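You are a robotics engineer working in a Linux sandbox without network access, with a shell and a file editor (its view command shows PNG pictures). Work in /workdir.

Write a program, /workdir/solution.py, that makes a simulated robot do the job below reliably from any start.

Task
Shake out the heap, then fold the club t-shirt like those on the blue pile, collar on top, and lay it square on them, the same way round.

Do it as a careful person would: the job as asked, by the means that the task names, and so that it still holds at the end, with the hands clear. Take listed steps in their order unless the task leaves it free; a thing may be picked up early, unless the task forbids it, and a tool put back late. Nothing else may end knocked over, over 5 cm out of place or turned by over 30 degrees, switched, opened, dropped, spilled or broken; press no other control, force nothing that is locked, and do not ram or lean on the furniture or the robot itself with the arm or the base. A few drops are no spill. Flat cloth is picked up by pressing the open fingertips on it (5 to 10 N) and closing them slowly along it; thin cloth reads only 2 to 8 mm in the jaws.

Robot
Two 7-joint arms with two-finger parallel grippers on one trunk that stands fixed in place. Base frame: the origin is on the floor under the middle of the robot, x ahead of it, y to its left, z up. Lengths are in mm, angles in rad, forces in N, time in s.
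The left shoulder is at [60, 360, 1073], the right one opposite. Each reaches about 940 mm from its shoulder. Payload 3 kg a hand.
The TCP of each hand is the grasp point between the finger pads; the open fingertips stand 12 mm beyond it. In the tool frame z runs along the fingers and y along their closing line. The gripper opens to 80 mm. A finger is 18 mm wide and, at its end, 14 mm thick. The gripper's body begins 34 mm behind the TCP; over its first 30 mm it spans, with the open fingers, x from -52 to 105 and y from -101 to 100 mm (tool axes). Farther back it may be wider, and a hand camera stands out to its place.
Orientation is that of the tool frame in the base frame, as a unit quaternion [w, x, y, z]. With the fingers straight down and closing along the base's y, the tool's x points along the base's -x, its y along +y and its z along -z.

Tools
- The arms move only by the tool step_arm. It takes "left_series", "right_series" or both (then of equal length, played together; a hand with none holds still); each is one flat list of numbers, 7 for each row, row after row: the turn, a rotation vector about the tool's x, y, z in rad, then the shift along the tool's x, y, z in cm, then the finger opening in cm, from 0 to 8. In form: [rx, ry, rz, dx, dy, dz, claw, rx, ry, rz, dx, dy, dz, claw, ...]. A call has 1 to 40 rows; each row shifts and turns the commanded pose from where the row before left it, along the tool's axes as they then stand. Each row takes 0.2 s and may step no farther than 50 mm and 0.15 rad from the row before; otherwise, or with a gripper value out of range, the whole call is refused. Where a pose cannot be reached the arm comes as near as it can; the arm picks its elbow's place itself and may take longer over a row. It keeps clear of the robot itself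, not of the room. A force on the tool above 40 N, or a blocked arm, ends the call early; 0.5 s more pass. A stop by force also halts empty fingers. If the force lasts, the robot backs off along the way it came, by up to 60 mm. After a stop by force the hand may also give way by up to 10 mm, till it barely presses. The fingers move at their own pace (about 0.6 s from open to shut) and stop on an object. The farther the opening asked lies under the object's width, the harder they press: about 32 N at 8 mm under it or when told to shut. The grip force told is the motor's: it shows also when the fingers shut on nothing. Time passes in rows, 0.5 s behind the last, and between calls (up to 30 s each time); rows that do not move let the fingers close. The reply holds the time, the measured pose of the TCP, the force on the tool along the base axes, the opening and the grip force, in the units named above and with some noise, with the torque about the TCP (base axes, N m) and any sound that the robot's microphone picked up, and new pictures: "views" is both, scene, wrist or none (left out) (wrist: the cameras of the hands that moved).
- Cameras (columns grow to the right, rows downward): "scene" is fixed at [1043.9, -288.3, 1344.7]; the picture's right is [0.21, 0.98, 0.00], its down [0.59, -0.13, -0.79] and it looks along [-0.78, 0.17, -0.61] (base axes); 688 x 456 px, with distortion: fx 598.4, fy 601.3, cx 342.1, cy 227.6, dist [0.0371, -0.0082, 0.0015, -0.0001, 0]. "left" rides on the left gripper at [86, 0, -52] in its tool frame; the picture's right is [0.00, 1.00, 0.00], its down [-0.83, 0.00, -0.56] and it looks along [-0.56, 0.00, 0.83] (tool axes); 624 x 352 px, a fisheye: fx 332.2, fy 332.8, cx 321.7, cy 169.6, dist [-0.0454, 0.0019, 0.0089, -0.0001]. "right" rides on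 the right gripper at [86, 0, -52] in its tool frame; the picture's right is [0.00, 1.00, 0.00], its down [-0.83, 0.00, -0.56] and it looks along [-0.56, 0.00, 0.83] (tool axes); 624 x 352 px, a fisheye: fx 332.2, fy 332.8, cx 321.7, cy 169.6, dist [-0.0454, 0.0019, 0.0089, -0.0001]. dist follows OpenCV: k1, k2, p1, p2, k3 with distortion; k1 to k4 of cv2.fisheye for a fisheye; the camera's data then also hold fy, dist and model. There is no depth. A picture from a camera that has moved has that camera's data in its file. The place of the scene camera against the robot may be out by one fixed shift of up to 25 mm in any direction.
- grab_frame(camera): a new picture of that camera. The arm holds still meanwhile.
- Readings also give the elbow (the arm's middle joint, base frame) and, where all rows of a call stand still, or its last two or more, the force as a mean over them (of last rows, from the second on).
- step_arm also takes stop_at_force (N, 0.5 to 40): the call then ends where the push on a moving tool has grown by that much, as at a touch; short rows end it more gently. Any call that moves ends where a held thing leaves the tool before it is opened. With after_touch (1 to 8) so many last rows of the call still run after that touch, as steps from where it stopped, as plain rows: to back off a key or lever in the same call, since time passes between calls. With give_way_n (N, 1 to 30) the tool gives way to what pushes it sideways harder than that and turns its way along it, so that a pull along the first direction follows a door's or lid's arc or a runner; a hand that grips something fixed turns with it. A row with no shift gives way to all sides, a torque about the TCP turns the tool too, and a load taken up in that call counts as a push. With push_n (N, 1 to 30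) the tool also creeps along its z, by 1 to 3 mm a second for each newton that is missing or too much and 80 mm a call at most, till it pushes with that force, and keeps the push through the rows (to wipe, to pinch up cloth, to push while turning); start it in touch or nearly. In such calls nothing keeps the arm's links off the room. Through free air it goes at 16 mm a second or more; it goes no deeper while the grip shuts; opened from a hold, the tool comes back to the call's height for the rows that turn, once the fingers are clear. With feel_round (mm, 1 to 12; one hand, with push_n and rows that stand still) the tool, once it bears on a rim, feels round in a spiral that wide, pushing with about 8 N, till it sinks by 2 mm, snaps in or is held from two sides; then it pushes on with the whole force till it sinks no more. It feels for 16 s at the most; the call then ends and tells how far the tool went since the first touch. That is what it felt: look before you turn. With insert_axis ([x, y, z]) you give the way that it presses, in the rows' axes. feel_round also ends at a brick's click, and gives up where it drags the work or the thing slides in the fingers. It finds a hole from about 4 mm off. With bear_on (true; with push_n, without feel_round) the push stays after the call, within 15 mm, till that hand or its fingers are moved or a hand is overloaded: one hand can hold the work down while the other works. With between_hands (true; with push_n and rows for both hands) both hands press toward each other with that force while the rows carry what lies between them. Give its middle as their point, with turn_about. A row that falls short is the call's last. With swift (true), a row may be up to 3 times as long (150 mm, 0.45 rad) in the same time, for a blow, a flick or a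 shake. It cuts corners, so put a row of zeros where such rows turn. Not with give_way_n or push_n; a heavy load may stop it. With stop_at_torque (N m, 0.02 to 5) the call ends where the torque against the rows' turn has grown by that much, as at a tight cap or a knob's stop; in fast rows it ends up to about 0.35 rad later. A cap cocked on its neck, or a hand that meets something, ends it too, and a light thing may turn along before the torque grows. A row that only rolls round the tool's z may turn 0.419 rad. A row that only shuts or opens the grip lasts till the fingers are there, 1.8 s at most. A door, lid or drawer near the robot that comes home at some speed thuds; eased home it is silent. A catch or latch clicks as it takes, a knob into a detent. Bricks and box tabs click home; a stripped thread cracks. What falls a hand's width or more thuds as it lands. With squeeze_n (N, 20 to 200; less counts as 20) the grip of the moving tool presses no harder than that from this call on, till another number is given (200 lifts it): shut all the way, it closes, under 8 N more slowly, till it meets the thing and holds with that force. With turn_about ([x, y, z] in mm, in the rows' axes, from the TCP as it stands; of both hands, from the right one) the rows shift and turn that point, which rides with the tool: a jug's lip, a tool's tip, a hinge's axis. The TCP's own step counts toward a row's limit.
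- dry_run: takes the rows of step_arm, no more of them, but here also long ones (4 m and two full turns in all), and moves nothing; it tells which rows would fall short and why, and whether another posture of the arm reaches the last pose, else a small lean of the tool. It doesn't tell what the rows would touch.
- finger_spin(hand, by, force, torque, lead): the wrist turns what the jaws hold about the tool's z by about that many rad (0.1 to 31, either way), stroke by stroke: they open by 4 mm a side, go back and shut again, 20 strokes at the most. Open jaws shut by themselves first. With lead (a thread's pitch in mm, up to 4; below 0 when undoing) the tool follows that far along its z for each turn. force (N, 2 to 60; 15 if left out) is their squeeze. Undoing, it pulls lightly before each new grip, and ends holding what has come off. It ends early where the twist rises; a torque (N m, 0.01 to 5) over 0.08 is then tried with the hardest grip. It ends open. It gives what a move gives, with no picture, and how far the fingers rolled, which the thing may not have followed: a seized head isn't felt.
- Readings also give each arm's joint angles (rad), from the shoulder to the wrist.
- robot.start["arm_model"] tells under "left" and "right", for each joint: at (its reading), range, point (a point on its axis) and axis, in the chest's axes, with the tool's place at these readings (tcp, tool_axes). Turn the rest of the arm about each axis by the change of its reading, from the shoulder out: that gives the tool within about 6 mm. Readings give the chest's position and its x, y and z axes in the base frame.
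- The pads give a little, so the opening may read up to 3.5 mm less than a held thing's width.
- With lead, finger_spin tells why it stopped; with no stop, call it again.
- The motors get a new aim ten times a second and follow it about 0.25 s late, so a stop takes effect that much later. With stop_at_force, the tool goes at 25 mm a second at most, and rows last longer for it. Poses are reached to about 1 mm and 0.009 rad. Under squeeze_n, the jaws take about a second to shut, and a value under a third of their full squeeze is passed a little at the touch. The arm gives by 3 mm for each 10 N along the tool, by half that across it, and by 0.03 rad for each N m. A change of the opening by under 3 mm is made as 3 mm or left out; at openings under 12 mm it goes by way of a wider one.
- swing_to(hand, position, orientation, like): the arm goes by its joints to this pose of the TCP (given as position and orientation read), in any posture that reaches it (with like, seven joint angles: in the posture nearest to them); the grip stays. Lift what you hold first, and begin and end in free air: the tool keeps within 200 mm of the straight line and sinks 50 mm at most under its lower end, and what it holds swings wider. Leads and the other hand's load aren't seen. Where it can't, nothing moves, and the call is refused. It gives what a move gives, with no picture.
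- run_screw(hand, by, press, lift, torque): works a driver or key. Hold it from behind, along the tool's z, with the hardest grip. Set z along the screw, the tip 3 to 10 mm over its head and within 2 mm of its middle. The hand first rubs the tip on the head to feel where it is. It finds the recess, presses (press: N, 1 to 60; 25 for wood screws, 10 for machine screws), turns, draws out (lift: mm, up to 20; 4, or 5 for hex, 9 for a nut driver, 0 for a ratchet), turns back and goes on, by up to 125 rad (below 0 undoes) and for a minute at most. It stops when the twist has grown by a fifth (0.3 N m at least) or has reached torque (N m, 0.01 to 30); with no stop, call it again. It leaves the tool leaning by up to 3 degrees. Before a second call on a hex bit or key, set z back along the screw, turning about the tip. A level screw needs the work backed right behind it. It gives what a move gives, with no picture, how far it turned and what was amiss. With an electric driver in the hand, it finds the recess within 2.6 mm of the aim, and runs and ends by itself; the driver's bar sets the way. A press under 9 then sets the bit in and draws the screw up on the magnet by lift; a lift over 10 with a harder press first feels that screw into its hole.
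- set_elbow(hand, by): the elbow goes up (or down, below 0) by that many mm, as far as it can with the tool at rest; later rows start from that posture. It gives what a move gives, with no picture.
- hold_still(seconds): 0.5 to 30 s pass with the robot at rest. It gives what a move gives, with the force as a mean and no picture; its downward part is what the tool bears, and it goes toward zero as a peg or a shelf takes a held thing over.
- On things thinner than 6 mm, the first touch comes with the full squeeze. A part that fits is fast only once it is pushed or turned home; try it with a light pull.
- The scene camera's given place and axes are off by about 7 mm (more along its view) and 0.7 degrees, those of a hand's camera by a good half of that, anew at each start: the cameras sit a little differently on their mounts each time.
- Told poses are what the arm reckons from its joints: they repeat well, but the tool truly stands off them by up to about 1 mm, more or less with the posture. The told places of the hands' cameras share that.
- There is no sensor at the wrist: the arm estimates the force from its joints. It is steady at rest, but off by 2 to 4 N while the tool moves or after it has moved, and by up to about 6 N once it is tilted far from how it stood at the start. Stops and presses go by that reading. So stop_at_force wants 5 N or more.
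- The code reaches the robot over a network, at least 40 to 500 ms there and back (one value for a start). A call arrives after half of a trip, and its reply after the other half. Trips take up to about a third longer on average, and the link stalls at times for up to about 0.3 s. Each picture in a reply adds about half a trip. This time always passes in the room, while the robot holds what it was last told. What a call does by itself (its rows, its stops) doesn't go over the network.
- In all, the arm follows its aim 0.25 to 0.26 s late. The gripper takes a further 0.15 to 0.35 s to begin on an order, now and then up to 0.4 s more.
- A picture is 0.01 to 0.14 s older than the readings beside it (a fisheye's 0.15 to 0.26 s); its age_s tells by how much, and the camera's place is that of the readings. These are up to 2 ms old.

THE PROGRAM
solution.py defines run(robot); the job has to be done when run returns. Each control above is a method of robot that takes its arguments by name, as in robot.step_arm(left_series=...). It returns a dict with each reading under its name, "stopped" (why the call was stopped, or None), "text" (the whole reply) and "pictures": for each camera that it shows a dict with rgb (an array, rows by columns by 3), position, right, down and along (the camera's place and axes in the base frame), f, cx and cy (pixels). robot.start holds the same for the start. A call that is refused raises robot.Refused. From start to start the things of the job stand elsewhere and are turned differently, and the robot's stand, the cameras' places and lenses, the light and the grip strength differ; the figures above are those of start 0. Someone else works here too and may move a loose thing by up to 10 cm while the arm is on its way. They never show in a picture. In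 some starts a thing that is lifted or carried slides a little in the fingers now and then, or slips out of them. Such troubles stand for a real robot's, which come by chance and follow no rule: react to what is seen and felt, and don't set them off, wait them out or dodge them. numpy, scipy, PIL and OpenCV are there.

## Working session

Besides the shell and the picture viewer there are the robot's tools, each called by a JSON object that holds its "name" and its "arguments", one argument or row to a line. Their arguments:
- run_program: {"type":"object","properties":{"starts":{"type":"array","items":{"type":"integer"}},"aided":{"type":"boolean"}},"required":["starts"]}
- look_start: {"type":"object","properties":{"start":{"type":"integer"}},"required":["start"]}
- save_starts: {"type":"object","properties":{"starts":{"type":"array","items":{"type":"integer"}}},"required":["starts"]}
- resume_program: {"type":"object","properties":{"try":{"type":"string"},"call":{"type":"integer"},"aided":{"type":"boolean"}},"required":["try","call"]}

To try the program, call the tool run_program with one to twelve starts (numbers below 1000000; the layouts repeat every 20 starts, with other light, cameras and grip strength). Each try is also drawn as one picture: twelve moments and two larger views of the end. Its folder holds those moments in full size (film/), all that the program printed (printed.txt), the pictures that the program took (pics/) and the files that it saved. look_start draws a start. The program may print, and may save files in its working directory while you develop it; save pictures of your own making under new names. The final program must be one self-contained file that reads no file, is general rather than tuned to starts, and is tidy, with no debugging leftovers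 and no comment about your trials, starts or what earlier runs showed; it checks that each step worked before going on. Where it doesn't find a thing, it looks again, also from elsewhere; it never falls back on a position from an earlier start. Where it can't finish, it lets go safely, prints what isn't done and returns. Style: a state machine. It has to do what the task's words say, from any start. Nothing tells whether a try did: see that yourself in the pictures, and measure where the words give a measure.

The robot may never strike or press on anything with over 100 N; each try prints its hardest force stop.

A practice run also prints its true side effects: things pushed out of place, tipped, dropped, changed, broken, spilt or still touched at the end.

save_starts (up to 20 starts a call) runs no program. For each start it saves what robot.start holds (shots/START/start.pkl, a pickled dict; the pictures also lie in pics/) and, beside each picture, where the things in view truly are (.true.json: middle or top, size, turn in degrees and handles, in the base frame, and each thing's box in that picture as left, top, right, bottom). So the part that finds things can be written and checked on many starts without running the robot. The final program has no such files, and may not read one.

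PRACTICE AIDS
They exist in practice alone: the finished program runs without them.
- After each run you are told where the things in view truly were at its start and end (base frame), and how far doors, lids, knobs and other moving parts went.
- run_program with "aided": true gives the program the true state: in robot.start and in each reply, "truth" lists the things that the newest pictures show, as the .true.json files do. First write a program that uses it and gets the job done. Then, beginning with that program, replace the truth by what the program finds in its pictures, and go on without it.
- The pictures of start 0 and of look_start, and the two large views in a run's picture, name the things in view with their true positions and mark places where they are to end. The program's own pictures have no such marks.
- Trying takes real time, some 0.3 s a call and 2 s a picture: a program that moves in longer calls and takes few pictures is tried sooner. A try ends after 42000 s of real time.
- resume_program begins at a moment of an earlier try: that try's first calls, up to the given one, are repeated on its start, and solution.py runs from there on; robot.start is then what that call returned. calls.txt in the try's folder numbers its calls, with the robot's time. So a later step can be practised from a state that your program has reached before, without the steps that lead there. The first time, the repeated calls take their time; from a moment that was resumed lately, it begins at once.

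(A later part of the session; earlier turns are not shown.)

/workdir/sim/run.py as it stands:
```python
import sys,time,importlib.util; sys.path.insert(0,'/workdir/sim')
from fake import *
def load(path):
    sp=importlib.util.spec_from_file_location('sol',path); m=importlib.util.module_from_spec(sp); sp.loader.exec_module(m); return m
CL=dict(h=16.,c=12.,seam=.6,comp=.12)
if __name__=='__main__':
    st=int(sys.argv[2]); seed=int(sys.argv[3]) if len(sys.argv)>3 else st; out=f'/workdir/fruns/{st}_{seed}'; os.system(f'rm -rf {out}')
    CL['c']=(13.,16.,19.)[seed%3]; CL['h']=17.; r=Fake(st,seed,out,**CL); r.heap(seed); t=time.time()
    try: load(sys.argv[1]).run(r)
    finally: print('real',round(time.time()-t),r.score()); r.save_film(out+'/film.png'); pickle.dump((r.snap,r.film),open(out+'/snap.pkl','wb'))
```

```bash
cd /workdir; sed -n 1,520p core.py
```

```text
"""Shakes out a t-shirt, folds it like those on the pile and lays it on them.

The pile's board is slid aside to free the table. The shirt is hung from its lowest corners,
shaken and laid out until it lies crosswise and face down. Both sides are folded in, and the hem
is folded up to the shoulders. The packet is lifted by its collar end and laid on the pile, which
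turns it face up. The board is slid back. Lengths are in mm, angles in degrees.
"""
import cv2
import numpy as np
from scipy.ndimage import map_coordinates
from scipy.optimize import least_squares
from scipy.spatial.transform import Rotation

HANDS = ('left', 'right')
SIDE = {'left': 1, 'right': -1}
OTHER = {'left': 'right', 'right': 'left'}
SHOULDER = {h: np.array([60., 360. * SIDE[h], 1073.]) for h in HANDS}
DOWN = np.diag([-1., 1., -1.])          # fingers straight down, closing along y
CAMERA = np.array([86., 0., -52.])      # a hand's camera in its tool frame
WRIST_NEAREST, WRIST_FARTHEST = 350, 690
WRIST_ROOM = 252                        # least distance between the two wrists
PINCH_REACH = 835

TABLE, BOARD_TOP, PILE_TOP = 740., 755., 796.
TABLE_NEAR, TABLE_RIGHT, TABLE_LEFT = 430., -520., 730.
BOARD_SIZE, FOLDED_SIZE = (300., 260.), (244., 215.)
BOARD_ASIDE = (610., 475., 0.)
FOLD = FOLDED_SIZE[1] / 2               # from the shirt's middle line to a side fold
HEM_FOLD = FOLD - 10                    # the hem end is folded narrower, to lie hidden
NEAR_FOLD_X = 455.

# Half of the shirt's outline: (from the hem towards the collar, from the middle line).
HEM, ARMPIT, CUFF, SLEEVE, SEAM, NECK, NAPE = (np.array(p, float) for p in (
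    (0, 180), (282, 180), (248, 207), (350, 268), (422, 152), (465, 54), (447, 0)))
OPEN_HALF = np.array([HEM, ARMPIT, CUFF, SLEEVE, SEAM, NECK, NAPE])
FOLDED_HALF = np.array([(0, HEM_FOLD), (232, FOLD), (442, FOLD), NECK, NAPE])
PACKET_HALF = np.array([(NECK[0] - FOLDED_SIZE[0], FOLD), (442, FOLD), NECK, NAPE])
OPEN_AREA = 176600.
EMBLEM = np.array([305., 0.])

CELL = 2.
GX, GY = np.meshgrid(np.arange(300, 1100, CELL), np.arange(-620, 820, CELL), indexing='ij')
GRID = np.stack([GX, GY], -1)
ON_TABLE = (GX > TABLE_NEAR - 25) & (GY > TABLE_RIGHT) & (GY < TABLE_LEFT)


class Lost(Exception):
    """A move went wrong, or the cloth is not in a hand that should hold it."""


class Stuck(Exception):
    """The job cannot go on."""


# ---------------------------------------------------------------- geometry

def V(*values):
    return np.array(values, float)


def norm(v):
    return np.linalg.norm(v, axis=-1)


def unit(v):
    return np.asarray(v, float) / (norm(v) + 1e-9)


def at(p, z):
    return V(p[0], p[1], z)


def heading(v):
    return np.degrees(np.arctan2(v[1], v[0]))


def towards(angle):
    return V(np.cos(np.radians(angle)), np.sin(np.radians(angle)))


def wrap(angle, middle=0., period=360.):
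    return (angle - middle + period / 2) % period - period / 2 + middle


def turn(axis, angle):
    return cv2.Rodrigues(V(*axis) * np.radians(angle))[0]


def rotvec(R):
    return Rotation.from_matrix(R).as_rotvec()


def to_table(pose, points):
    """Points given in the frame of pose = (x, y, heading), as places on the table."""
    return pose[:2] + np.asarray(points, float) @ turn([0, 0, 1], pose[2])[:2, :2].T


def to_local(pose, points):
    return (np.asarray(points, float) - pose[:2]) @ turn([0, 0, 1], pose[2])[:2, :2]


def rectangle(size):
    return np.array([(1, 1), (-1, 1), (-1, -1), (1, -1)]) * V(*size) / 2


def outline(left, right):
    return np.vstack([left, right[::-1] * [1, -1]])


# ---------------------------------------------------------------- arms

def tool(yaw, pitch=0.):
    """Fingers down, turned by yaw; with pitch above 0 they lean away from the camera's side."""
    return turn([0, 0, 1], yaw) @ turn([0, -1, 0], pitch) @ DOWN


def tipped(R, way, angle):
    """The tool R with its fingers leaning farther along a level way."""
    return turn([way[1], -way[0], 0], angle) @ R


def wrist(p, R):
    return p - 207 * R[:, 2]


def radial(hand, p):
    return unit(p[:2] - SHOULDER[hand][:2])


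def stretch(hand, p):
    return norm(p[:2] - SHOULDER[hand][:2])


def lean(hand, p, yaw):
    """Fingers down, leaning to or from the shoulder no more than the arm's reach demands."""
    R = tool(yaw)
    for _ in range(45):
        arm = wrist(p, R) - SHOULDER[hand]
        along = arm @ R[:, 2]
        if np.hypot(along, norm(arm - along * R[:, 2]) - 88) > WRIST_FARTHEST:
            R = tipped(R, radial(hand, p), 2)
        elif norm(arm) < WRIST_NEAREST:
            R = tipped(R, radial(hand, p), -2)
        else:
            break
    return R


def postures(places, yaws):
    """The tools for hands at places: as upright as their reach and each other allow."""
    tools = {h: lean(h, p, yaws[h]) for h, p in places.items()}
    if len(places) == 2:
        inward = {h: unit((places[OTHER[h]] - places[h])[:2]) for h in HANDS}
        ease = {h: max(inward[h] @ radial(h, places[h]), 0.01) for h in HANDS}
        for _ in range(25):
            if norm(np.subtract(*(wrist(places[h], tools[h]) for h in HANDS))) > WRIST_ROOM:
                break
            tools = {h: tipped(tools[h], inward[h], 2 * ease[h] / sum(ease.values())) for h in HANDS}
    return tools


def easy_yaw(hand, p):
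    """The yaw from which the hand can turn about 150 degrees either way."""
    return heading(radial(hand, p)) - 46


class Arms:
    """Collects rows for both hands and plays them with step_arm."""

    def __init__(self, robot):
        self.robot, self.reply = robot, robot.start
        self.pose = {h: self.measured(h) for h in HANDS}
        self.yaw = {h: self.yaw_of(h) for h in HANDS}
        self.gap = {h: 80. for h in HANDS}
        self.rows = {h: [] for h in HANDS}

    def measured(self, hand):
        w, x, y, z = self.reply[hand + '_orientation']
        return V(*self.reply[hand + '_position']), Rotation.from_quat([x, y, z, w]).as_matrix()

    def yaw_of(self, hand):
        p, R = self.pose[hand]
        return wrap(heading(R[:, 1]) - 90, easy_yaw(hand, p))

    def pos(self, hand):
        return self.pose[hand][0].copy()

    def span(self):
        return self.pos('left') - self.pos('right')

    def thickness(self, hand):
        return self.reply[hand + '_finger_gap']

    def holds(self, hand):
        return self.gap[hand] == 0 and self.thickness(hand) > 0.9

    def row(self, hand, p, R):
        p0, R0 = self.pose[hand]
        self.rows[hand].append([*rotvec(R0.T @ R), *(R0.T @ (p - p0) / 10), self.gap[hand] / 10])
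        self.pose[hand] = p, R

    def wait(self, hands, rows=0):
        """The hands stand still until all collected rows have run, and for some rows more."""
        end = max(map(len, self.rows.values())) + rows
        for h in hands:
            while len(self.rows[h]) < end:
                self.row(h, *self.pose[h])

    def grip(self, hands, gap):
        self.wait(hands)
        self.gap.update({h: gap for h in hands})
        self.wait(hands, 1)

    def lines(self, goals, yaws, tools):
        """For each hand, seven poses on the straight way to its goal."""
        shares = np.linspace(0, 1, 7)
        places = {h: np.linspace(self.pos(h), V(*goal), 7) for h, goal in goals.items()}
        leans = [postures({h: places[h][k] for h in goals},
                          {h: self.yaw[h] + share * (yaws[h] - self.yaw[h]) for h in goals})
                 for k, share in enumerate(shares)]
        lines = {}
        for h in goals:
            first = rotvec(self.pose[h][1] @ leans[0][h].T)
            last = rotvec(tools[h] @ leans[-1][h].T) if h in tools else np.zeros(3)
            extra = Rotation.from_rotvec(np.linspace(first, last, 7))
            lines[h] = places[h], extra * Rotation.from_matrix([pair[h] for pair in leans])
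        return lines

    def move(self, goals, yaws=(), tools=(), step=49., rows=1):
        """Straight moves of the hands in goals, which start and arrive together."""
        self.wait(goals)
        yaws = {**self.yaw, **dict(yaws)}
        lines = self.lines(goals, yaws, tools)
        turns = {h: (Rs[:-1].inv() * Rs[1:]).as_rotvec() for h, (_, Rs) in lines.items()}
        costs = [np.maximum(norm(np.diff(lines[h][0], axis=0)) / step, norm(turns[h]) / 0.145) for h in goals]
        total = np.r_[0, np.cumsum(np.max(costs, axis=0) + 1e-9)]
        rows = max(rows, int(np.ceil(total[-1] - 1e-6)))
        for s in np.interp(np.linspace(0, total[-1], rows + 1)[1:], total, np.arange(7)):
            k = min(int(s), 5)
            for h, (places, Rs) in lines.items():
                R = Rs[k] * Rotation.from_rotvec(turns[h][k] * (s - k))
                self.row(h, places[k] + (places[k + 1] - places[k]) * (s - k), R.as_matrix())
        self.yaw = yaws

    def to(self, hand, p, yaw=None, R=None, **options):
        self.move({hand: p}, {} if yaw is None else {hand: yaw}, {} if R is None else {hand: R}, **options)

    def shift(self, hands, by, **options):
        self.move({h: self.pos(h) + by for h in hands}, tools={h: self.pose[h][1] for h in hands}, **options)

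    def travel(self, goals, yaws, tools):
        """Moves empty hands. Where they start or end close together, they pass side by side."""
        for places, turned in (({h: self.pos(h) for h in goals}, self.yaw), (goals, yaws)):
            if len(goals) == 2 and norm(places['left'] - places['right']) < 255:
                apart = 260 - (places['left'] - places['right'])[1]
                self.move({h: p + (0, SIDE[h] * apart / 2, 70) for h, p in places.items()}, turned)
        self.move(goals, yaws, tools)

    def play(self, views=None, **options):
        """Sends the collected rows; tells whether they all ran as planned."""
        moved = [h for h in HANDS if self.rows[h]]
        self.wait(moved)
        rows, self.rows = self.rows, {h: [] for h in HANDS}
        count, ran = max(map(len, rows.values())), True
        for i in range(0, count, 40):
            series = {h + '_series': np.ravel(rows[h][i:i + 40]).tolist() for h in moved}
            if views and i + 40 >= count:
                series['views'] = views
            self.reply = self.robot.step_arm(**series, **options)
            if self.reply['stopped']:
                ran = False
                break
        for h in moved:
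            (p, R), (true_p, true_R) = self.pose[h], self.measured(h)
            turned = norm(rotvec(true_R.T @ R)) > 0.015
            self.pose[h] = true_p if not ran or norm(true_p - p) > 6 else p, true_R if turned else R
            if turned:
                self.yaw[h] = self.yaw_of(h)
        return ran


# ---------------------------------------------------------------- vision

def project(camera, points):
    """Pixel coordinates of points in a hand's fisheye picture."""
    d = points - V(*camera['position'])
    x, y, z = (d @ V(*camera[axis]) for axis in ('right', 'down', 'along'))
    r = np.hypot(x, y) + 1e-9
    angle = np.arctan2(r, z)
    scale = angle * np.polyval([*camera['dist'][3::-1], 1], angle ** 2) / r
    u, v = camera['f'] * x * scale + camera['cx'], camera['fy'] * y * scale + camera['cy']
    return (np.where(angle < 1.25, c, -1e4).astype(np.float32) for c in (u, v))


class PlanView:
    """What the hand cameras show on a level plane at height z, as masks over GRID. If the
    board's pose is given, what the pile on it hides is left out."""

    def __init__(self, cameras, z, board=None):
        views, votes = 0, 0
        for camera in cameras:
            u, v = project(camera, np.dstack([GX, GY, np.full_like(GX, z)]))
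            rows, columns = camera['rgb'].shape[:2]
            aside = np.abs(u - camera['cx'])
            fingers = (v > 228) & (aside > 80) & (aside < 160 + 0.9 * (v - 228))
            seen = (u > 1) & (u < columns - 2) & (v > 1) & (v < rows - 2) & ~fingers & ON_TABLE
            if board is not None:
                foot, eye = to_table(board, rectangle(V(*FOLDED_SIZE) + 36)), V(*camera['position'])
                top = eye[:2] + (foot - eye[:2]) * (eye[2] - z) / (eye[2] - PILE_TOP)
                seen &= ~paint(cv2.convexHull(np.float32([*foot, *top]))[:, 0])
            picture = cv2.GaussianBlur(camera['rgb'], (0, 0), 0.7)
            r, g, b = cv2.split(cv2.remap(picture, u, v, cv2.INTER_LINEAR).astype(np.float32))
            blueness = (b - r) / (b + r + 12)
            blueness -= np.percentile(blueness[seen], 35) if seen.any() else 0
            votes = votes + seen * np.array([blueness > 0.40, blueness > 0.17, blueness < -0.06])
            views = views + seen
        self.seen = views > 0
        self.blue, self.covered = (votes[:2] == views) & self.seen
        self.yellow = votes[2] > 0


def morph(mask, operation, size):
    return cv2.morphologyEx(mask.astype(np.uint8), operation, np.ones((size, size))) > 0


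def largest(mask):
    """The largest connected part of a mask, with its holes filled."""
    mask = morph(morph(mask, cv2.MORPH_CLOSE, 3), cv2.MORPH_OPEN, 3).astype(np.uint8)
    contours = cv2.findContours(mask, cv2.RETR_EXTERNAL, cv2.CHAIN_APPROX_NONE)[0]
    return cv2.drawContours(np.zeros_like(mask), sorted(contours, key=cv2.contourArea)[-1:], -1, 1, -1) > 0


def paint(polygon):
    cells = (polygon - GRID[0, 0])[:, ::-1] / CELL
    return cv2.fillPoly(np.zeros(GX.shape, np.uint8), [np.int32(np.round(cells))], 1) > 0


def area(mask):
    return mask.sum() * CELL ** 2


def along_edges(polygon, spacing=6.):
    return np.vstack([np.linspace(p, q, int(norm(q - p) / spacing) + 1, endpoint=False)
                      for p, q in zip(polygon, np.roll(polygon, -1, 0))])


def edge_distance(mask):
    """A function giving the distance of table places from the mask's edge, below 0 inside."""
    outside, inside = (cv2.distanceTransform(m.astype(np.uint8), cv2.DIST_L2, 5) for m in (~mask, mask))
    field = cv2.GaussianBlur(CELL * (outside - inside), (0, 0), 1).astype(float)
    return lambda p: map_coordinates(field, ((p - GRID[0, 0]) / CELL).T, order=1, mode='nearest')


def fit_outline(polygon, mask, headings):
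    """The pose (x, y, heading) in which the polygon best matches the mask."""
    coarse, half, shrink = 4 * CELL, 48, 4
    small = cv2.resize(mask.astype(np.float32), None, fx=1 / shrink, fy=1 / shrink, interpolation=cv2.INTER_AREA)
    small, middle, best = np.pad(small, half), polygon.mean(0), (-np.inf, None)
    for angle in headings:
        corners = to_table(V(0, 0, angle), polygon - middle)
        inside = np.zeros((2 * half + 1,) * 2, np.float32)
        cv2.fillPoly(inside, [np.int32(np.round(corners[:, ::-1] / coarse + half))], 1)
        weights = 2 * inside - cv2.dilate(inside, np.ones((11, 11)))
        _, score, _, (column, row) = cv2.minMaxLoc(cv2.matchTemplate(small, weights, cv2.TM_CCORR))
        if score > best[0]:
            place = GRID[0, 0] + coarse * V(row, column) + (coarse - CELL) / 2
            best = score, V(*to_table(V(*place, angle), -middle), angle)
    distance, points = edge_distance(mask), along_edges(polygon)
    points = points[to_table(best[1], points)[:, 0] > TABLE_NEAR]
    return least_squares(lambda pose: distance(to_table(pose, points)), best[1], loss='cauchy', f_scale=5.,
                         x_scale=[1, 1, 0.3], max_nfev=30).x


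class Shirt:
    """The shirt as it lies on the table."""

    def __init__(self, mask, view):
        self.mask, self.points = mask, GRID[mask]
        self.share = area(mask) / OPEN_AREA
        emblem = morph(mask, cv2.MORPH_ERODE, 9) & view.yellow
        self.face_up = area(emblem) > 250
        self.emblem = np.median(GRID[emblem], axis=0) if self.face_up else None

    def match(self, left, right, headings):
        """How well, and in which pose, an outline made of two halves fits."""
        polygon = outline(left, right)
        pose = fit_outline(polygon, self.mask, headings)
        inside = paint(to_table(pose, polygon))
        score = (inside & self.mask).sum() / np.where(GX > TABLE_NEAR, inside | self.mask, 0.3 * inside).sum()
        if self.face_up and norm(to_local(pose, self.emblem) - EMBLEM) > 75:
            score -= 0.15
        return score, pose

    def identify(self):
        """The best fit as (score, pose, side). If the shirt lies crosswise with its near side
        folded in, side (1 or -1) is the open one; otherwise it is 0."""
        fits = [(*self.match(OPEN_HALF, OPEN_HALF, range(a, a + 90, 10)), 0) for a in (-45, 45, 135, 225)]
        fits += [(*self.match(OPEN_HALF, FOLDED_HALF, range(-120, -59, 10)), 1),
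                 (*self.match(FOLDED_HALF, OPEN_HALF, range(60, 121, 10)), -1)]
        return max(fits, key=lambda fit: fit[0])

    def misfit(self, pose, points):
        return np.abs(edge_distance(self.mask)(to_table(pose, points))).max()

    def corner(self, direction, near=None):
        """A place to pinch the outermost point in a direction, and the way into the cloth."""
        around = self.points
        if near is not None:
            distance = norm(around - near)
            around = around[distance < distance.min() + 60]
        depth = around @ unit(direction)
        tip = around[depth > depth.max() - 3].mean(0)
        inward = unit(self.points[norm(self.points - tip) < 45].mean(0) - tip)
        return np.maximum(tip + 20 * inward, (TABLE_NEAR + 18, -np.inf)), inward

    def side_corners(self, pose, side):
        """The hem's corner and the sleeve's on one side."""
        return [self.corner(to_table(pose, way) - pose[:2], to_table(pose, place * (1, side)))
                for place, way in ((HEM, (-1, side)), (SLEEVE, (0.9, side)))]

    def end_places(self, pose, way, half_width):
        """Two places on the edge at the hem (way -1) or the collar (way 1), the nearer first."""
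        local = to_local(pose, self.points)
        places = []
        for v in (-half_width, half_width):
            along = way * local[np.abs(local[:, 1] - v) < 8, 0]
            if not len(along):
                raise Lost('the folded shirt is too narrow')
            places.append(to_table(pose, (way * along.max(), v)))
        return sorted(places, key=lambda p: p[0])


# ---------------------------------------------------------------- sliding the pile

PUSHES = (90, -90, 0)       # ways of a push in the board's frame: to its left, its right, ahead


def slid(pose, way, length, swing):
    """The board's pose after a push along an arc that turns it by swing."""
    chord = length * np.sinc(swing / 360)
    course = np.radians(pose[2] + way + swing / 2)
    return np.array([pose[0] + chord * np.cos(course), pose[1] + chord * np.sin(course), pose[2] + swing])


def next_push(pose, goal, slack, least_y):
    """The first of at most two pushes that bring the board nearest to the goal, or None."""
    way, length, bend = (a.ravel() for a in np.meshgrid(PUSHES, np.arange(0, 451, 18.), np.linspace(-1, 1, 9)))
    swing = np.degrees(length * bend / 230)
    effort = 0.5 * (length > 0) + length / 600 + np.abs(swing) / 100

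    def miss(poses):
        errors = (np.abs(poses[k] - goal[k]) / slack[k] for k in range(3))
        return sum(np.maximum(e - 0.4, 0) ** 2 + 0.3 * e for e in errors)

    if (np.abs(pose - goal) < slack).all():
        return None
    first = slid(pose, way, length, swing)
    second = slid(first[:, :, None], way, length, swing)
    allowed = (length > 0) & (first[0] > 540) & (first[0] < 720) & (first[1] > least_y) & (first[1] < 500)
    cost = np.where(allowed, effort + 0.02 * np.sqrt(miss(first)) + (effort + miss(second)).min(1), np.inf)
    k = np.argmin(cost)
    return (way[k], length[k], swing[k]) if cost[k] < miss(pose) + 1 else None


def placing_pose(home, least_y):
    """The board's pose nearest to home that lies left of least_y and in the right hand's reach."""
    x, y, angle = (a.ravel() for a in np.meshgrid(
        np.arange(590, 700, 10.), np.arange(60, 480, 10.), np.radians(np.arange(-30, 31, 3.))))
    cos, sin = np.cos(angle), np.sin(angle)
    reach = norm(np.c_[x + 90 * (cos + sin), y + 90 * (sin - cos)] - SHOULDER['right'][:2])
    edge = y - (BOARD_SIZE[1] * cos + BOARD_SIZE[0] * np.abs(sin)) / 2
    poses = np.c_[x, y, np.degrees(angle)]
    cost = np.abs(poses - home) @ (1, 1, 2) + 5 * np.maximum(reach - 820, 0) + 100 * np.maximum(least_y - edge, 0)
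    return poses[np.argmin(cost)]


# ---------------------------------------------------------------- the job

class Job:
    """Each state is a method that does one step, checks it and returns the next state."""

    def __init__(self, robot):
        self.arms = Arms(robot)
        self.home = self.board = self.pile_cameras = None
        self.shirt = self.shirt_pose = self.open_side = self.keeper = None
        self.misses = 0
        self.opened = self.placed = False

    # ---- looking

    def look(self, targets):
        """Pictures of places on the table, one for each of the hands in targets."""
        a, R = self.arms, tool(0, -11)
        a.gap.update({h: 80. for h in targets})
        a.travel({h: V(x - 165, y, TABLE + 540) - R @ CAMERA for h, (x, y) in targets.items()},
                 dict.fromkeys(targets, 0), dict.fromkeys(targets, R))
        a.wait(targets, 1)
        if not a.play(views='wrist'):
            raise Lost('a hand was stopped on its way up')
        return [a.reply['pictures'][h] for h in targets]

    def rest(self, hand):
        self.arms.to(hand, (400, 370 * SIDE[hand], 1120), 0)

    def see_pile(self):
        """Finds the board and the pile on it, looking from several places if need be."""
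        guess = V(640, 150) if self.board is None else self.board[:2]
        for shift in ((0, 0), (0, 0), (0, 150), (0, -120), (80, 0), (0, 300)):
            target = np.clip(guess + shift, (580, 0), (800, 520))
            cameras = self.look({'left': target, 'right': (600, min(target[1] - 300, -190))})[:1]
            view = PlanView(cameras, BOARD_TOP)
            board = fit_outline(rectangle(BOARD_SIZE), view.covered, range(-90, 90, 10))
            edges = to_table(board, along_edges(rectangle(BOARD_SIZE)))
            if np.mean(np.abs(edge_distance(view.covered)(edges)) < 7) < 0.55:
                continue
            guess = board[:2]
            if norm(guess - target) > 110:
                continue
            emblem = paint(to_table(board, rectangle(V(*FOLDED_SIZE) - 30))) & view.yellow
            if self.board is not None:
```

```bash
cd /workdir; sed -n 520,947p core.py; cat tools/tail.py tools/build.sh tools/two.sh
```

```text
            if self.board is not None:
                board[2] = wrap(board[2], self.board[2], 180)
            elif emblem.any() and to_local(board, GRID[emblem].mean(0))[0] > 0:
                board[2] = wrap(board[2] + 180)
            self.board, self.pile_cameras = board, cameras
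            return
        raise Stuck('the pile was not found')

    def see_shirt(self, targets=None, z=TABLE + 5):
        """Finds the shirt on the table, looking from several places if need be."""
        targets = targets or {'left': (640, 70), 'right': (640, -190)}
        for shift in ((0, 0), (70, -130), (-60, 130)):
            view = PlanView(self.look({h: V(*p) + shift for h, p in targets.items()}), z, self.board)
            mask = largest(view.blue)
            if area(mask) > 6000:
                self.shirt = Shirt(mask, view)
                return self.shirt
        raise Stuck('the shirt was not found')

    # ---- sliding the pile

    def push(self, way, length, swing):
        a = self.arms
        depth = BOARD_SIZE[0 if way == 0 else 1] / 2
        offset = -np.clip(16000 * np.radians(swing) / length, -65, 65)
        tilt = -35 if self.placed else -24

        def finger(share, back, z=BOARD_TOP + 2):
            pose = slid(self.board, way, length * share, swing * share) + (0, 0, way)
            yaw = wrap(pose[2] - 180, 90 if way == -90 else -90)
            a.to('left', at(to_table(pose, (-depth - 5 - back, offset)), z), yaw, tool(yaw, tilt))

        self.rest('right')
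        finger(0, 22, TABLE + 170)
        finger(0, 22)
        for share in np.linspace(0, 1, int(length / 33) + 2):
            finger(share, 9)
        finger(1, 25)
        finger(1, 25, TABLE + 190)
        if a.play():
            self.board = slid(self.board, way, length, swing)
        else:
            a.shift(['left'], (0, 0, 170))

    def slide_pile(self, goal, slack, least_y):
        """Pushes the board towards the goal; gives how far off it ends."""
        for _ in range(6):
            push = next_push(self.board, V(*goal), V(*slack), least_y)
            if push is None:
                break
            self.push(*push)
            self.see_pile()
        return np.abs(self.board - goal)

    # ---- handling cloth

    def carry(self, hands, **options):
        """Plays the rows and makes sure that the cloth is still held."""
        ran = self.arms.play(**options)
        if not all(self.arms.holds(h) for h in hands):
            raise Lost('the cloth is not in the fingers')
        if not ran and 'stop_at_force' not in options:
            raise Lost('a hand was stopped')

    def pinch(self, places, yaws, inward=(0, 0), roll=0., opening=44., floor=TABLE):
        """Presses the open fingertips on the cloth, shuts them and lifts a little. With roll,
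        the fingers point inward so that the outer one reaches under a thick edge."""
        a = self.arms
        holding = {h: a.pos(h) for h in HANDS if a.holds(h)}
        tools = postures({**holding, **{h: at(p, floor + 12) for h, p in places.items()}}, {**a.yaw, **yaws})
        goals = {}
        for h, p in places.items():
            tools[h] = R = tipped(tools[h], inward, roll)
            goals[h] = at(p, floor + np.abs(R[2]) @ (9, opening / 2 + 7, 12))
            a.gap[h] = opening
        above = {h: p + (0, 0, 60) for h, p in goals.items()}
        if holding:
            a.move({**holding, **above}, yaws, tools)
        else:
            a.travel(above, yaws, tools)
        a.shift(places, (0, 0, -48))
        a.shift(places, (0, 0, -12), rows=2)
        a.grip(places, opening / 2)
        a.grip(places, 0.)
        a.shift(places, (0, 0, 22))
        self.carry([*holding, *places])

    def pinch_corners(self, corners, swing=0.):
        """Pinches {hand: (place, way into the cloth)} so that the hands can then turn by swing."""
        yaws = {}
        for h, (p, inward) in corners.items():
            if stretch(h, p) > 775:
                yaws[h] = heading(radial(h, p))
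            else:
                yaws[h] = wrap(heading(inward), easy_yaw(h, p) + 20 - swing / 2, 180)
        self.pinch({h: p for h, (p, inward) in corners.items()}, yaws)

    def pinch_end(self, places, inward, inset, roll, opening):
        """Pinches all layers at two places on an end of the folded shirt."""
        yaw = wrap(heading(inward) + 90, 0, 180)
        self.pinch({h: p + inset * inward for h, p in places.items()}, dict.fromkeys(HANDS, yaw), inward, roll, opening)

    def shake(self, hands):
        a = self.arms
        a.wait(hands)
        for h in hands:
            p, R = a.pose[h]
            for swing in (-1, -1.3, -0.3, 0.6, 0, -1, -1.3, -0.6, 0):
                a.row(h, p + V(70 * swing, 0, -25 * abs(swing)), R)
        self.carry(hands, swift=True)

    def let_go(self, hands, gap=40.):
        self.arms.grip(hands, gap)
        self.arms.shift(hands, (0, 0, 90))

    def swing_pair(self, middle, course, span):
        """Carries both hands to either side of middle, the left one towards course, turning
        them with the cloth as far as the wrists allow."""
        a = self.arms
        line, yaws = a.span(), dict(a.yaw)
        start, swing = a.pos('right') + line / 2, wrap(course - heading(line))
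        for share in np.linspace(0, 1, 2 + int(abs(swing) / 35))[1:]:
            half = at(towards(heading(line) + share * swing), 0) * (norm(line) + share * (span - norm(line))) / 2
            goals = {h: start + share * (middle - start) + SIDE[h] * half for h in HANDS}
            a.move(goals, {h: np.clip(yaws[h] + share * swing, *(easy_yaw(h, goals[h]) + V(-130, 145))) for h in HANDS})
        self.carry(HANDS)

    def stretch_out(self, y, height, most):
        """Holds the shirt up across the robot's front, draws it taut and shakes it."""
        a = self.arms
        a.move({h: at(a.pos(h), TABLE + 130) for h in HANDS})
        span = max(norm(a.span()) - 20, 215)
        self.swing_pair(V(640, y, TABLE + height), 90, span)
        a.move({h: a.pos(h) + (0, SIDE[h] * max(most - span, 20) / 2, 0) for h in HANDS}, step=15)
        self.carry(HANDS, stop_at_force=5)
        a.move({h: a.pos(h) - (0, SIDE[h] * 10, 0) for h in HANDS})
        self.shake(HANDS)

    def lay_away(self, ends, depth):
        """Trails the hanging shirt onto the table away from the robot, to {hand: place}."""
        a = self.arms
        start = max(min(end[0] for end in ends.values()) - depth - 20, 380)
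        a.move({h: (start, ends[h][1], TABLE + depth - 20) for h in HANDS}, step=40)
        a.move({h: at(ends[h] - (110, 0, 0), TABLE + 120) for h in HANDS}, step=40)
        a.move(ends, step=32)

    def lay_towards(self, ends, depth):
        """Trails the hanging shirt onto the table towards the robot, to {hand: place}. The hand
        that ends nearer to the robot bears more cloth and stays higher."""
        a = self.arms
        x = max(end[0] for end in ends.values())
        a.move({h: (x + depth + 20, ends[h][1], TABLE + depth + x - ends[h][0]) for h in HANDS}, step=35)
        a.move({h: at(ends[h] + (125, 0), TABLE + 100) for h in HANDS}, step=38)
        a.move({h: at(ends[h], TABLE + 32) for h in HANDS}, step=30)

    def fold_over(self, ends, rest=32.):
        """Carries the held edge over in an arch to {hand: place}, and lets go."""
        a = self.arms
        starts = {h: a.pos(h)[:2] for h in HANDS}
        for share, rise in ((0.12, 0.17), (0.4, 0.40), (0.62, 0.40), (0.85, 0.2), (1, 0)):
            a.move({h: at(starts[h] + share * (ends[h] - starts[h]),
                          TABLE + max(rest, 14 + rise * norm(ends[h] - starts[h]))) for h in HANDS}, step=30)
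        self.carry(HANDS)
        self.let_go(HANDS, 30.)

    # ---- states

    def find_pile(self):
        self.see_pile()
        self.home = self.board.copy()
        return self.clear_table

    def clear_table(self):
        if self.slide_pile(BOARD_ASIDE, (35, 25, 15), 0)[1] > 60:
            raise Stuck('the pile could not be slid aside')
        return self.shake_out

    def shake_out(self):
        """The right hand takes the heap by its top, shakes it and trails it out."""
        a, points = self.arms, self.see_shirt().points
        middle = points[np.argmin(norm(points - points.mean(0)))]
        height = 13 if self.shirt.share > 0.3 else (92, 50, 13)[min(self.misses, 2)]
        a.gap['right'] = 50.
        a.move({'left': (400, 370, 1120), 'right': at(middle, TABLE + height + 75)})
        a.shift(['right'], (0, 0, -75), step=30)
        a.grip(['right'], 0.)
        a.shift(['right'], (0, 0, 40))
        a.play()
        if not a.holds('right'):
            self.misses += 1
            return self.shake_out
        a.shift(['right'], (0, 0, 100))
        a.to('right', (630, 60, TABLE + 500))
        self.carry(['right'])
        self.shake(['right'])
        a.to('right', (610, 160, TABLE + 400), step=35)
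        a.to('right', (610, -230, TABLE + 75), step=42)
        a.to('right', (610, -310, TABLE + 35), step=35)
        self.let_go(['right'])
        return self.hang_from_tip

    def hang_from_tip(self):
        """The left hand hangs the shirt from an outer corner, shakes it and trails it out."""
        a, shirt = self.arms, self.shirt if self.seen else self.see_shirt()
        corners = [shirt.corner(towards(angle)) for angle in (90, 45, 135, 180)]
        corners = [c for c in corners if stretch('left', c[0]) < PINCH_REACH]
        if not corners:
            return self.shake_out
        self.rest('right')
        self.pinch_corners({'left': corners[0]})
        a.shift(['left'], (0, 0, 100))
        a.to('left', (630, -60, TABLE + 630), -60)
        self.carry(['left'])
        self.shake(['left'])
        a.to('left', (660, -220, TABLE + 560), step=35)
        a.to('left', (620, 240, TABLE + 100), -90, step=42)
        a.to('left', (610, 330, TABLE + 70), step=35)
        self.carry(['left'])
        return self.stretch_ends

    def stretch_ends(self):
        """The right hand takes the corner that hung lowest. The shirt is stretched between the
        two and laid down; the hand with the cleaner grip keeps it."""
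        a = self.arms
        end = self.see_shirt({'right': (640, -130)}).corner(V(0, -1))
        if norm(end[0] - a.pos('left')[:2]) < 300 or stretch('right', end[0]) > PINCH_REACH:
            raise Lost('the shirt is still bunched')
        self.pinch_corners({'right': end})
        self.keeper = min(HANDS, key=a.thickness)
        self.stretch_out(-30, 400, 600)
        self.lay_away({h: V(790, a.pos(h)[1], TABLE + 32) for h in HANDS}, 340)
        self.let_go([OTHER[self.keeper]])
        self.carry([self.keeper])
        return self.take_neighbour

    def take_neighbour(self):
        """The free hand takes the corner that now hung lowest, a neighbour of the held one."""
        a, keeper, hand = self.arms, self.keeper, OTHER[self.keeper]
        held = a.pos(keeper)[:2]
        shirt = self.see_shirt({hand: (600, held[1] + 300 * SIDE[hand])})
        corners = [shirt.corner(towards(SIDE[hand] * angle)) for angle in (180, 160, 140)]
        corners = [c for c in corners if stretch(hand, c[0]) < PINCH_REACH and norm(c[0] - held) > 210]
        if not corners or shirt.share > 0.62:
            self.let_go([keeper])
            return self.spread
        self.pinch_corners({hand: corners[0]}, wrap(90 - heading(SIDE[hand] * (corners[0][0] - held))))
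        self.stretch_out(-40, 560, 540)
        x, z = (910, TABLE + 90) if 325 < norm(a.span()) < 440 else (795, TABLE + 40)
        self.lay_away({h: V(x, a.pos(h)[1], z) for h in HANDS}, 500)
        self.let_go(HANDS)
        return self.spread

    def spread(self):
        """Lays the shirt out by one side until it has lain open, and lies smooth and face down
        with its near side folded in."""
        shirt = self.see_shirt()
        score, pose, side = shirt.identify()
        self.opened |= shirt.share > 0.8
        if side and self.opened and not shirt.face_up and self.lies_ready(pose, side):
            self.shirt_pose, self.open_side = pose, side
            return self.fold_far_side
        hold = self.choose_side(pose, [side] if side else [1, -1]) if score > 0.7 else None
        if hold is None:
            self.seen = True
            return self.hang_from_tip
        self.lay_by_side(pose, *hold)
        return self.spread

    def lies_ready(self, pose, side):
        edge = np.linspace((25, HEM[1]), (230, HEM[1]), 8)
        hem = np.linspace((0, HEM[1] - 25), (0, -HEM_FOLD + 35), 8)
        top = np.array([SEAM, (442, FOLD), NECK, NECK * (1, -1), (449, 15 - FOLD)])
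        fold = np.linspace((200, -FOLD), (415, -FOLD), 8)
        tail = np.linspace((40, -HEM_FOLD), (200, -FOLD), 6)
        self.errors = [self.shirt.misfit(pose, part * (1, side)) for part in (edge, hem, top, fold, tail)]
        return all(V(*self.errors) < (15, 22, 16, 13, 20))

    def choose_side(self, pose, sides):
        """The best hold within reach, as (corners, the hand at the hem, whether the shirt will
        lie face up if it is laid towards the robot)."""
        holds = []
        for side in sides:
            if to_table(pose, [HEM * (1, side), SLEEVE * (1, side)])[:, 0].min() < TABLE_NEAR - 60:
                continue
            hem, sleeve = self.shirt.side_corners(pose, side)
            for hand in HANDS:
                corners = {hand: hem, OTHER[hand]: sleeve}
                line = corners['left'][0] - corners['right'][0]
                swing = abs(wrap(heading(line) - 90))
                reach = max(stretch(h, corners[h][0]) for h in HANDS)
                face_up = self.shirt.face_up != (side == SIDE[hand])
                if swing < 115 and reach < PINCH_REACH and norm(line) > 220:
                    holds.append((100 * (face_up == self.opened) + 30 * (hand == 'right') + swing / 9, corners, hand, face_up))
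        return min(holds, key=lambda hold: hold[0])[1:] if holds else None

    def lay_by_side(self, pose, corners, hem_hand, face_up):
        """Lifts the shirt by a hem corner and the sleeve above it, shakes it and lays it crosswise.
        If it has lain open and will lie face down, the held side is folded in."""
        a, sleeve_hand = self.arms, OTHER[hem_hand]
        held = {h: np.abs(to_local(pose, corners[h][0])) for h in HANDS}
        width = {hem_hand: np.clip(held[hem_hand][1], 145, 168), sleeve_hand: np.clip(held[sleeve_hand][1], 190, 250)}
        line = corners['left'][0] - corners['right'][0]
        span = np.sqrt(max(norm(line) ** 2 - (width[sleeve_hand] - width[hem_hand]) ** 2, 290 ** 2))
        hem_y = 140 if hem_hand == 'left' else -305
        ys = {hem_hand: hem_y, sleeve_hand: hem_y - SIDE[hem_hand] * span}
        self.pinch_corners(corners, wrap(90 - heading(line)))
        a.move({h: at(a.pos(h), TABLE + 130) for h in HANDS})
        self.swing_pair(V(640, sum(ys.values()) / 2, TABLE + 480), 90, span)
        a.move({h: (660, ys[h], TABLE + 490 + width[h] - width[hem_hand]) for h in HANDS})
        self.shake(HANDS)
        if self.opened and not face_up:
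            flaps = {h: width[h] - (HEM_FOLD if h == hem_hand else FOLD) - 8 for h in HANDS}
            self.lay_towards({h: V(NEAR_FOLD_X - flaps[h], ys[h]) for h in HANDS}, 460)
            self.fold_over({h: V(NEAR_FOLD_X + flaps[h], ys[h]) for h in HANDS})
        else:
            x = 910 if hem_hand == 'left' else 870
            self.lay_away({h: V(x - width[sleeve_hand] + width[h], ys[h], TABLE + 90) for h in HANDS}, 480)
            self.let_go(HANDS)

    def fold_far_side(self):
        pose, side = self.shirt_pose, self.open_side
        corners = dict(zip(HANDS, self.shirt.side_corners(pose, side)[::side]))
        if any(stretch(h, corners[h][0]) > PINCH_REACH + 15 for h in HANDS):
            self.seen = True
            return self.hang_from_tip
        self.pinch_corners(corners)
        ends = {}
        for h in HANDS:
            u, v = to_local(pose, corners[h][0])
            ends[h] = to_table(pose, (u, side * (2 * np.interp(u, (0, 232), (HEM_FOLD, FOLD)) - abs(v) + 8)))
        self.fold_over(ends)
        return self.fold_hem

    def lies_folded(self, half, z):
        """Looks whether the shirt has the outline that it should have after a fold."""
        shirt = self.see_shirt(z=z)
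        score, self.shirt_pose = shirt.match(half, half, self.shirt_pose[2] + V(-8, 0, 8))
        local = to_local(self.shirt_pose, shirt.points)
        beyond = np.r_[local.max(0) - (NECK[0], FOLD), (half[0, 0], -FOLD) - local.min(0)]
        self.errors = [score, *beyond]
        self.seen = True
        return score > 0.82 and beyond.max() < 22

    def fold_hem(self):
        """Folds the hem up to the shoulders."""
        if not self.lies_folded(FOLDED_HALF, TABLE + 7):
            return self.hang_from_tip
        pose, inset = self.shirt_pose, 16
        places = dict(zip(HANDS, self.shirt.end_places(pose, -1, HEM_FOLD - 16)))
        self.pinch_end(places, towards(pose[2]), inset, 5, 44)
        ends = {}
        for h, p in places.items():
            u, v = to_local(pose, p)
            ends[h] = to_table(pose, (2 * PACKET_HALF[0, 0] + 12 - (u + inset), v))
        self.fold_over(ends, 40)
        return self.bring_pile

    def bring_pile(self):
        """Slides the board to where both hands reach over the pile."""
        if not self.lies_folded(PACKET_HALF, TABLE + 12):
            return self.hang_from_tip
        collar_left = towards(self.shirt_pose[2])[1] > 0
        goal = placing_pose(self.home, self.shirt.points[:, 1].max() + (70 if collar_left else 40))
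        self.see_pile()
        self.slide_pile(goal, (20, 18, 8), goal[1] - 20)
        return self.lay_on_pile

    def lay_on_pile(self):
        """Lifts the packet by its collar end and lays it on the pile, fold first and face up."""
        a, pose, half, inset = self.arms, self.shirt_pose, FOLD - 19, 22
        board = paint(to_table(self.board, rectangle(BOARD_SIZE)))
        pile = PlanView(self.pile_cameras, PILE_TOP - 4).blue & board
        self.pile = pile = fit_outline(rectangle(FOLDED_SIZE), pile, [self.board[2]])
        inward = -towards(pose[2])
        hands = HANDS if inward[1] > 0 else HANDS[::-1]
        self.pinch_end(dict(zip(hands, self.shirt.end_places(pose, 1, half))), inward, inset, 12, 60)
        held = np.mean([to_local(pose, a.pos(h)[:2])[0] for h in HANDS])
        length, end = held - PACKET_HALF[0, 0], FOLDED_SIZE[0] / 2 - (NECK[0] - held)
        a.shift(HANDS, at(inward * 0.45 * length, 0.55 * length), step=30)
        a.shift(HANDS, at(inward * 0.3 * length, 0.45 * length + 70), step=30)
        self.swing_pair(at(to_table(pile, (end - length, 0)), PILE_TOP + length + 55), pile[2] + 90, 2 * half)
        a.wait(HANDS, 3)
        for back, height in ((length + 5, length + 15), (0.42 * length, 0.6 * length + 15), (0, 36)):
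            a.move({h: at(to_table(pile, (end - back, SIDE[h] * half)), PILE_TOP + height) for h in HANDS}, step=22)
        self.carry(HANDS)
        self.let_go(HANDS, 30.)
        self.placed = True
        return self.check_result

    def check_result(self):
        self.see_pile()
        return self.return_pile

    def return_pile(self):
        self.slide_pile(self.home, (22, 22, 12), self.home[1] - 60)
        return None

    def recover(self):
        """Lays down what is still held, over the table, and begins again from how it lies."""
        a = self.arms
        held = [h for h in HANDS if a.holds(h)]
        for h in held:
            if a.pos(h)[2] > TABLE + 120:
                a.shift(held, V(600 - a.pos(h)[0], 0, TABLE + 100 - a.pos(h)[2]), step=35)
        self.let_go(HANDS)
        a.play()
        return self.spread

    def run(self, state=None):
        state = state or self.find_pile
        self.seen = False
        while state:
            try:
                if self.arms.reply['t'] > 1000 and state != self.return_pile:
                    raise Stuck('the shirt could not be folded in time')
                following = state()
                self.seen &= following == self.hang_from_tip
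                state = following
            except Lost as trouble:
                print('Trying again:', trouble)
                self.seen, state = False, self.recover
            except Stuck as trouble:
                print('Not done:', trouble)
                state = None


def run(robot):
    Job(robot).run()


# ================================================================ practice only
import sys as _sys, time as _time
_T0 = _time.time(); _LIMIT = 330
_play = Arms.play
_REAL = True
def _noisy_play(self, views=None, **options):
    want = {h: self.pose[h][0] for h in HANDS if self.rows[h]}; n = max(map(len, self.rows.values())); t = self.reply['t']
    real = not hasattr(self.robot, 'pile_boxes')
    ok = _play(self, views or ('both' if real else None), **options); L = self.reply
    f = _sys._getframe(1); name = f.f_code.co_name if f.f_code.co_name != 'carry' else f.f_back.f_code.co_name
    _noisy_play.calls += (n + 39) // 40
    if n: print(f" #{_noisy_play.calls} {name[:9]} n{n} {L['t']:.0f}+{L['t'] - t - n * .2:.1f}", *[f"{h[0]}{np.round(L[h + '_position']).astype(int).tolist()}e{norm(V(*L[h + '_position']) - want[h]):.0f} g{L[h + '_finger_gap']:.1f}".replace(', ', ',') for h in want], (L['stopped'] or '')[8:70],
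                *[l[:170] for l in L['text'].split('\n') if 'out of reach' in l])
    if L['t'] > _LIMIT + _noisy_play.t0: raise SystemError('practice limit')
    return ok
_noisy_play.calls = 0; _noisy_play.t0 = 0
Arms.play = _noisy_play
def _trace(cls, name):
    f = getattr(cls, name)
    def g(self, *a, **k):
        r = f(self, *a, **k); L = self.arms.reply if cls is Job else None
        if name == 'identify': print('  fit', round(r[0], 2), np.round(r[1]), r[2], 'up' if self.face_up else 'down', 'share', round(self.share, 2))
        elif name == 'lies_ready': print('  ready', r, np.round(self.errors))
        elif name == 'lies_folded': print('  folded', r, np.round(self.errors, 2), np.round(self.shirt_pose))
        elif name == 'see_pile': print('  board', np.round(self.board), [(t['centre'][:2], round(t['yaw'] + 90)) for t in L.get('truth') or [] if t['name'] == 'shirt board'])
        elif name == 'see_shirt':
            for t in L.get('truth') or []:
                if t['name'] == 'club t-shirt' and 'own_corners' in t: print('  own', str(np.array(t['own_corners'] + [t['neck']], int).tolist()).replace(' ', ''), t.get('lies_open'))
        else: print('==', name, '->', r and r.__name__, f'r{_time.time() - _T0:.0f}')
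        return r
    g.__name__ = name; setattr(cls, name, g)
_trace(Shirt, 'identify')
for _n in 'lies_ready lies_folded see_pile see_shirt clear_table shake_out hang_from_tip stretch_ends take_neighbour spread fold_far_side fold_hem bring_pile lay_on_pile check_result return_pile'.split(): _trace(Job, _n)
#!/bin/bash
cd /workdir; cat core.py tools/tail.py > dev.py
#!/bin/bash
# two.sh prog s1 seed1 s2 seed2
cd /workdir; (python3 sim/run.py $1 $2 $3 > f1.txt 2>&1 & python3 sim/run.py $1 $4 $5 > f2.txt 2>&1; wait)
python3 -c "
import cv2,numpy as np
cv2.imwrite('view/a.png',np.concatenate([cv2.imread('fruns/$2_$3/film.png'),cv2.imread('fruns/$4_$5/film.png')]))"
```

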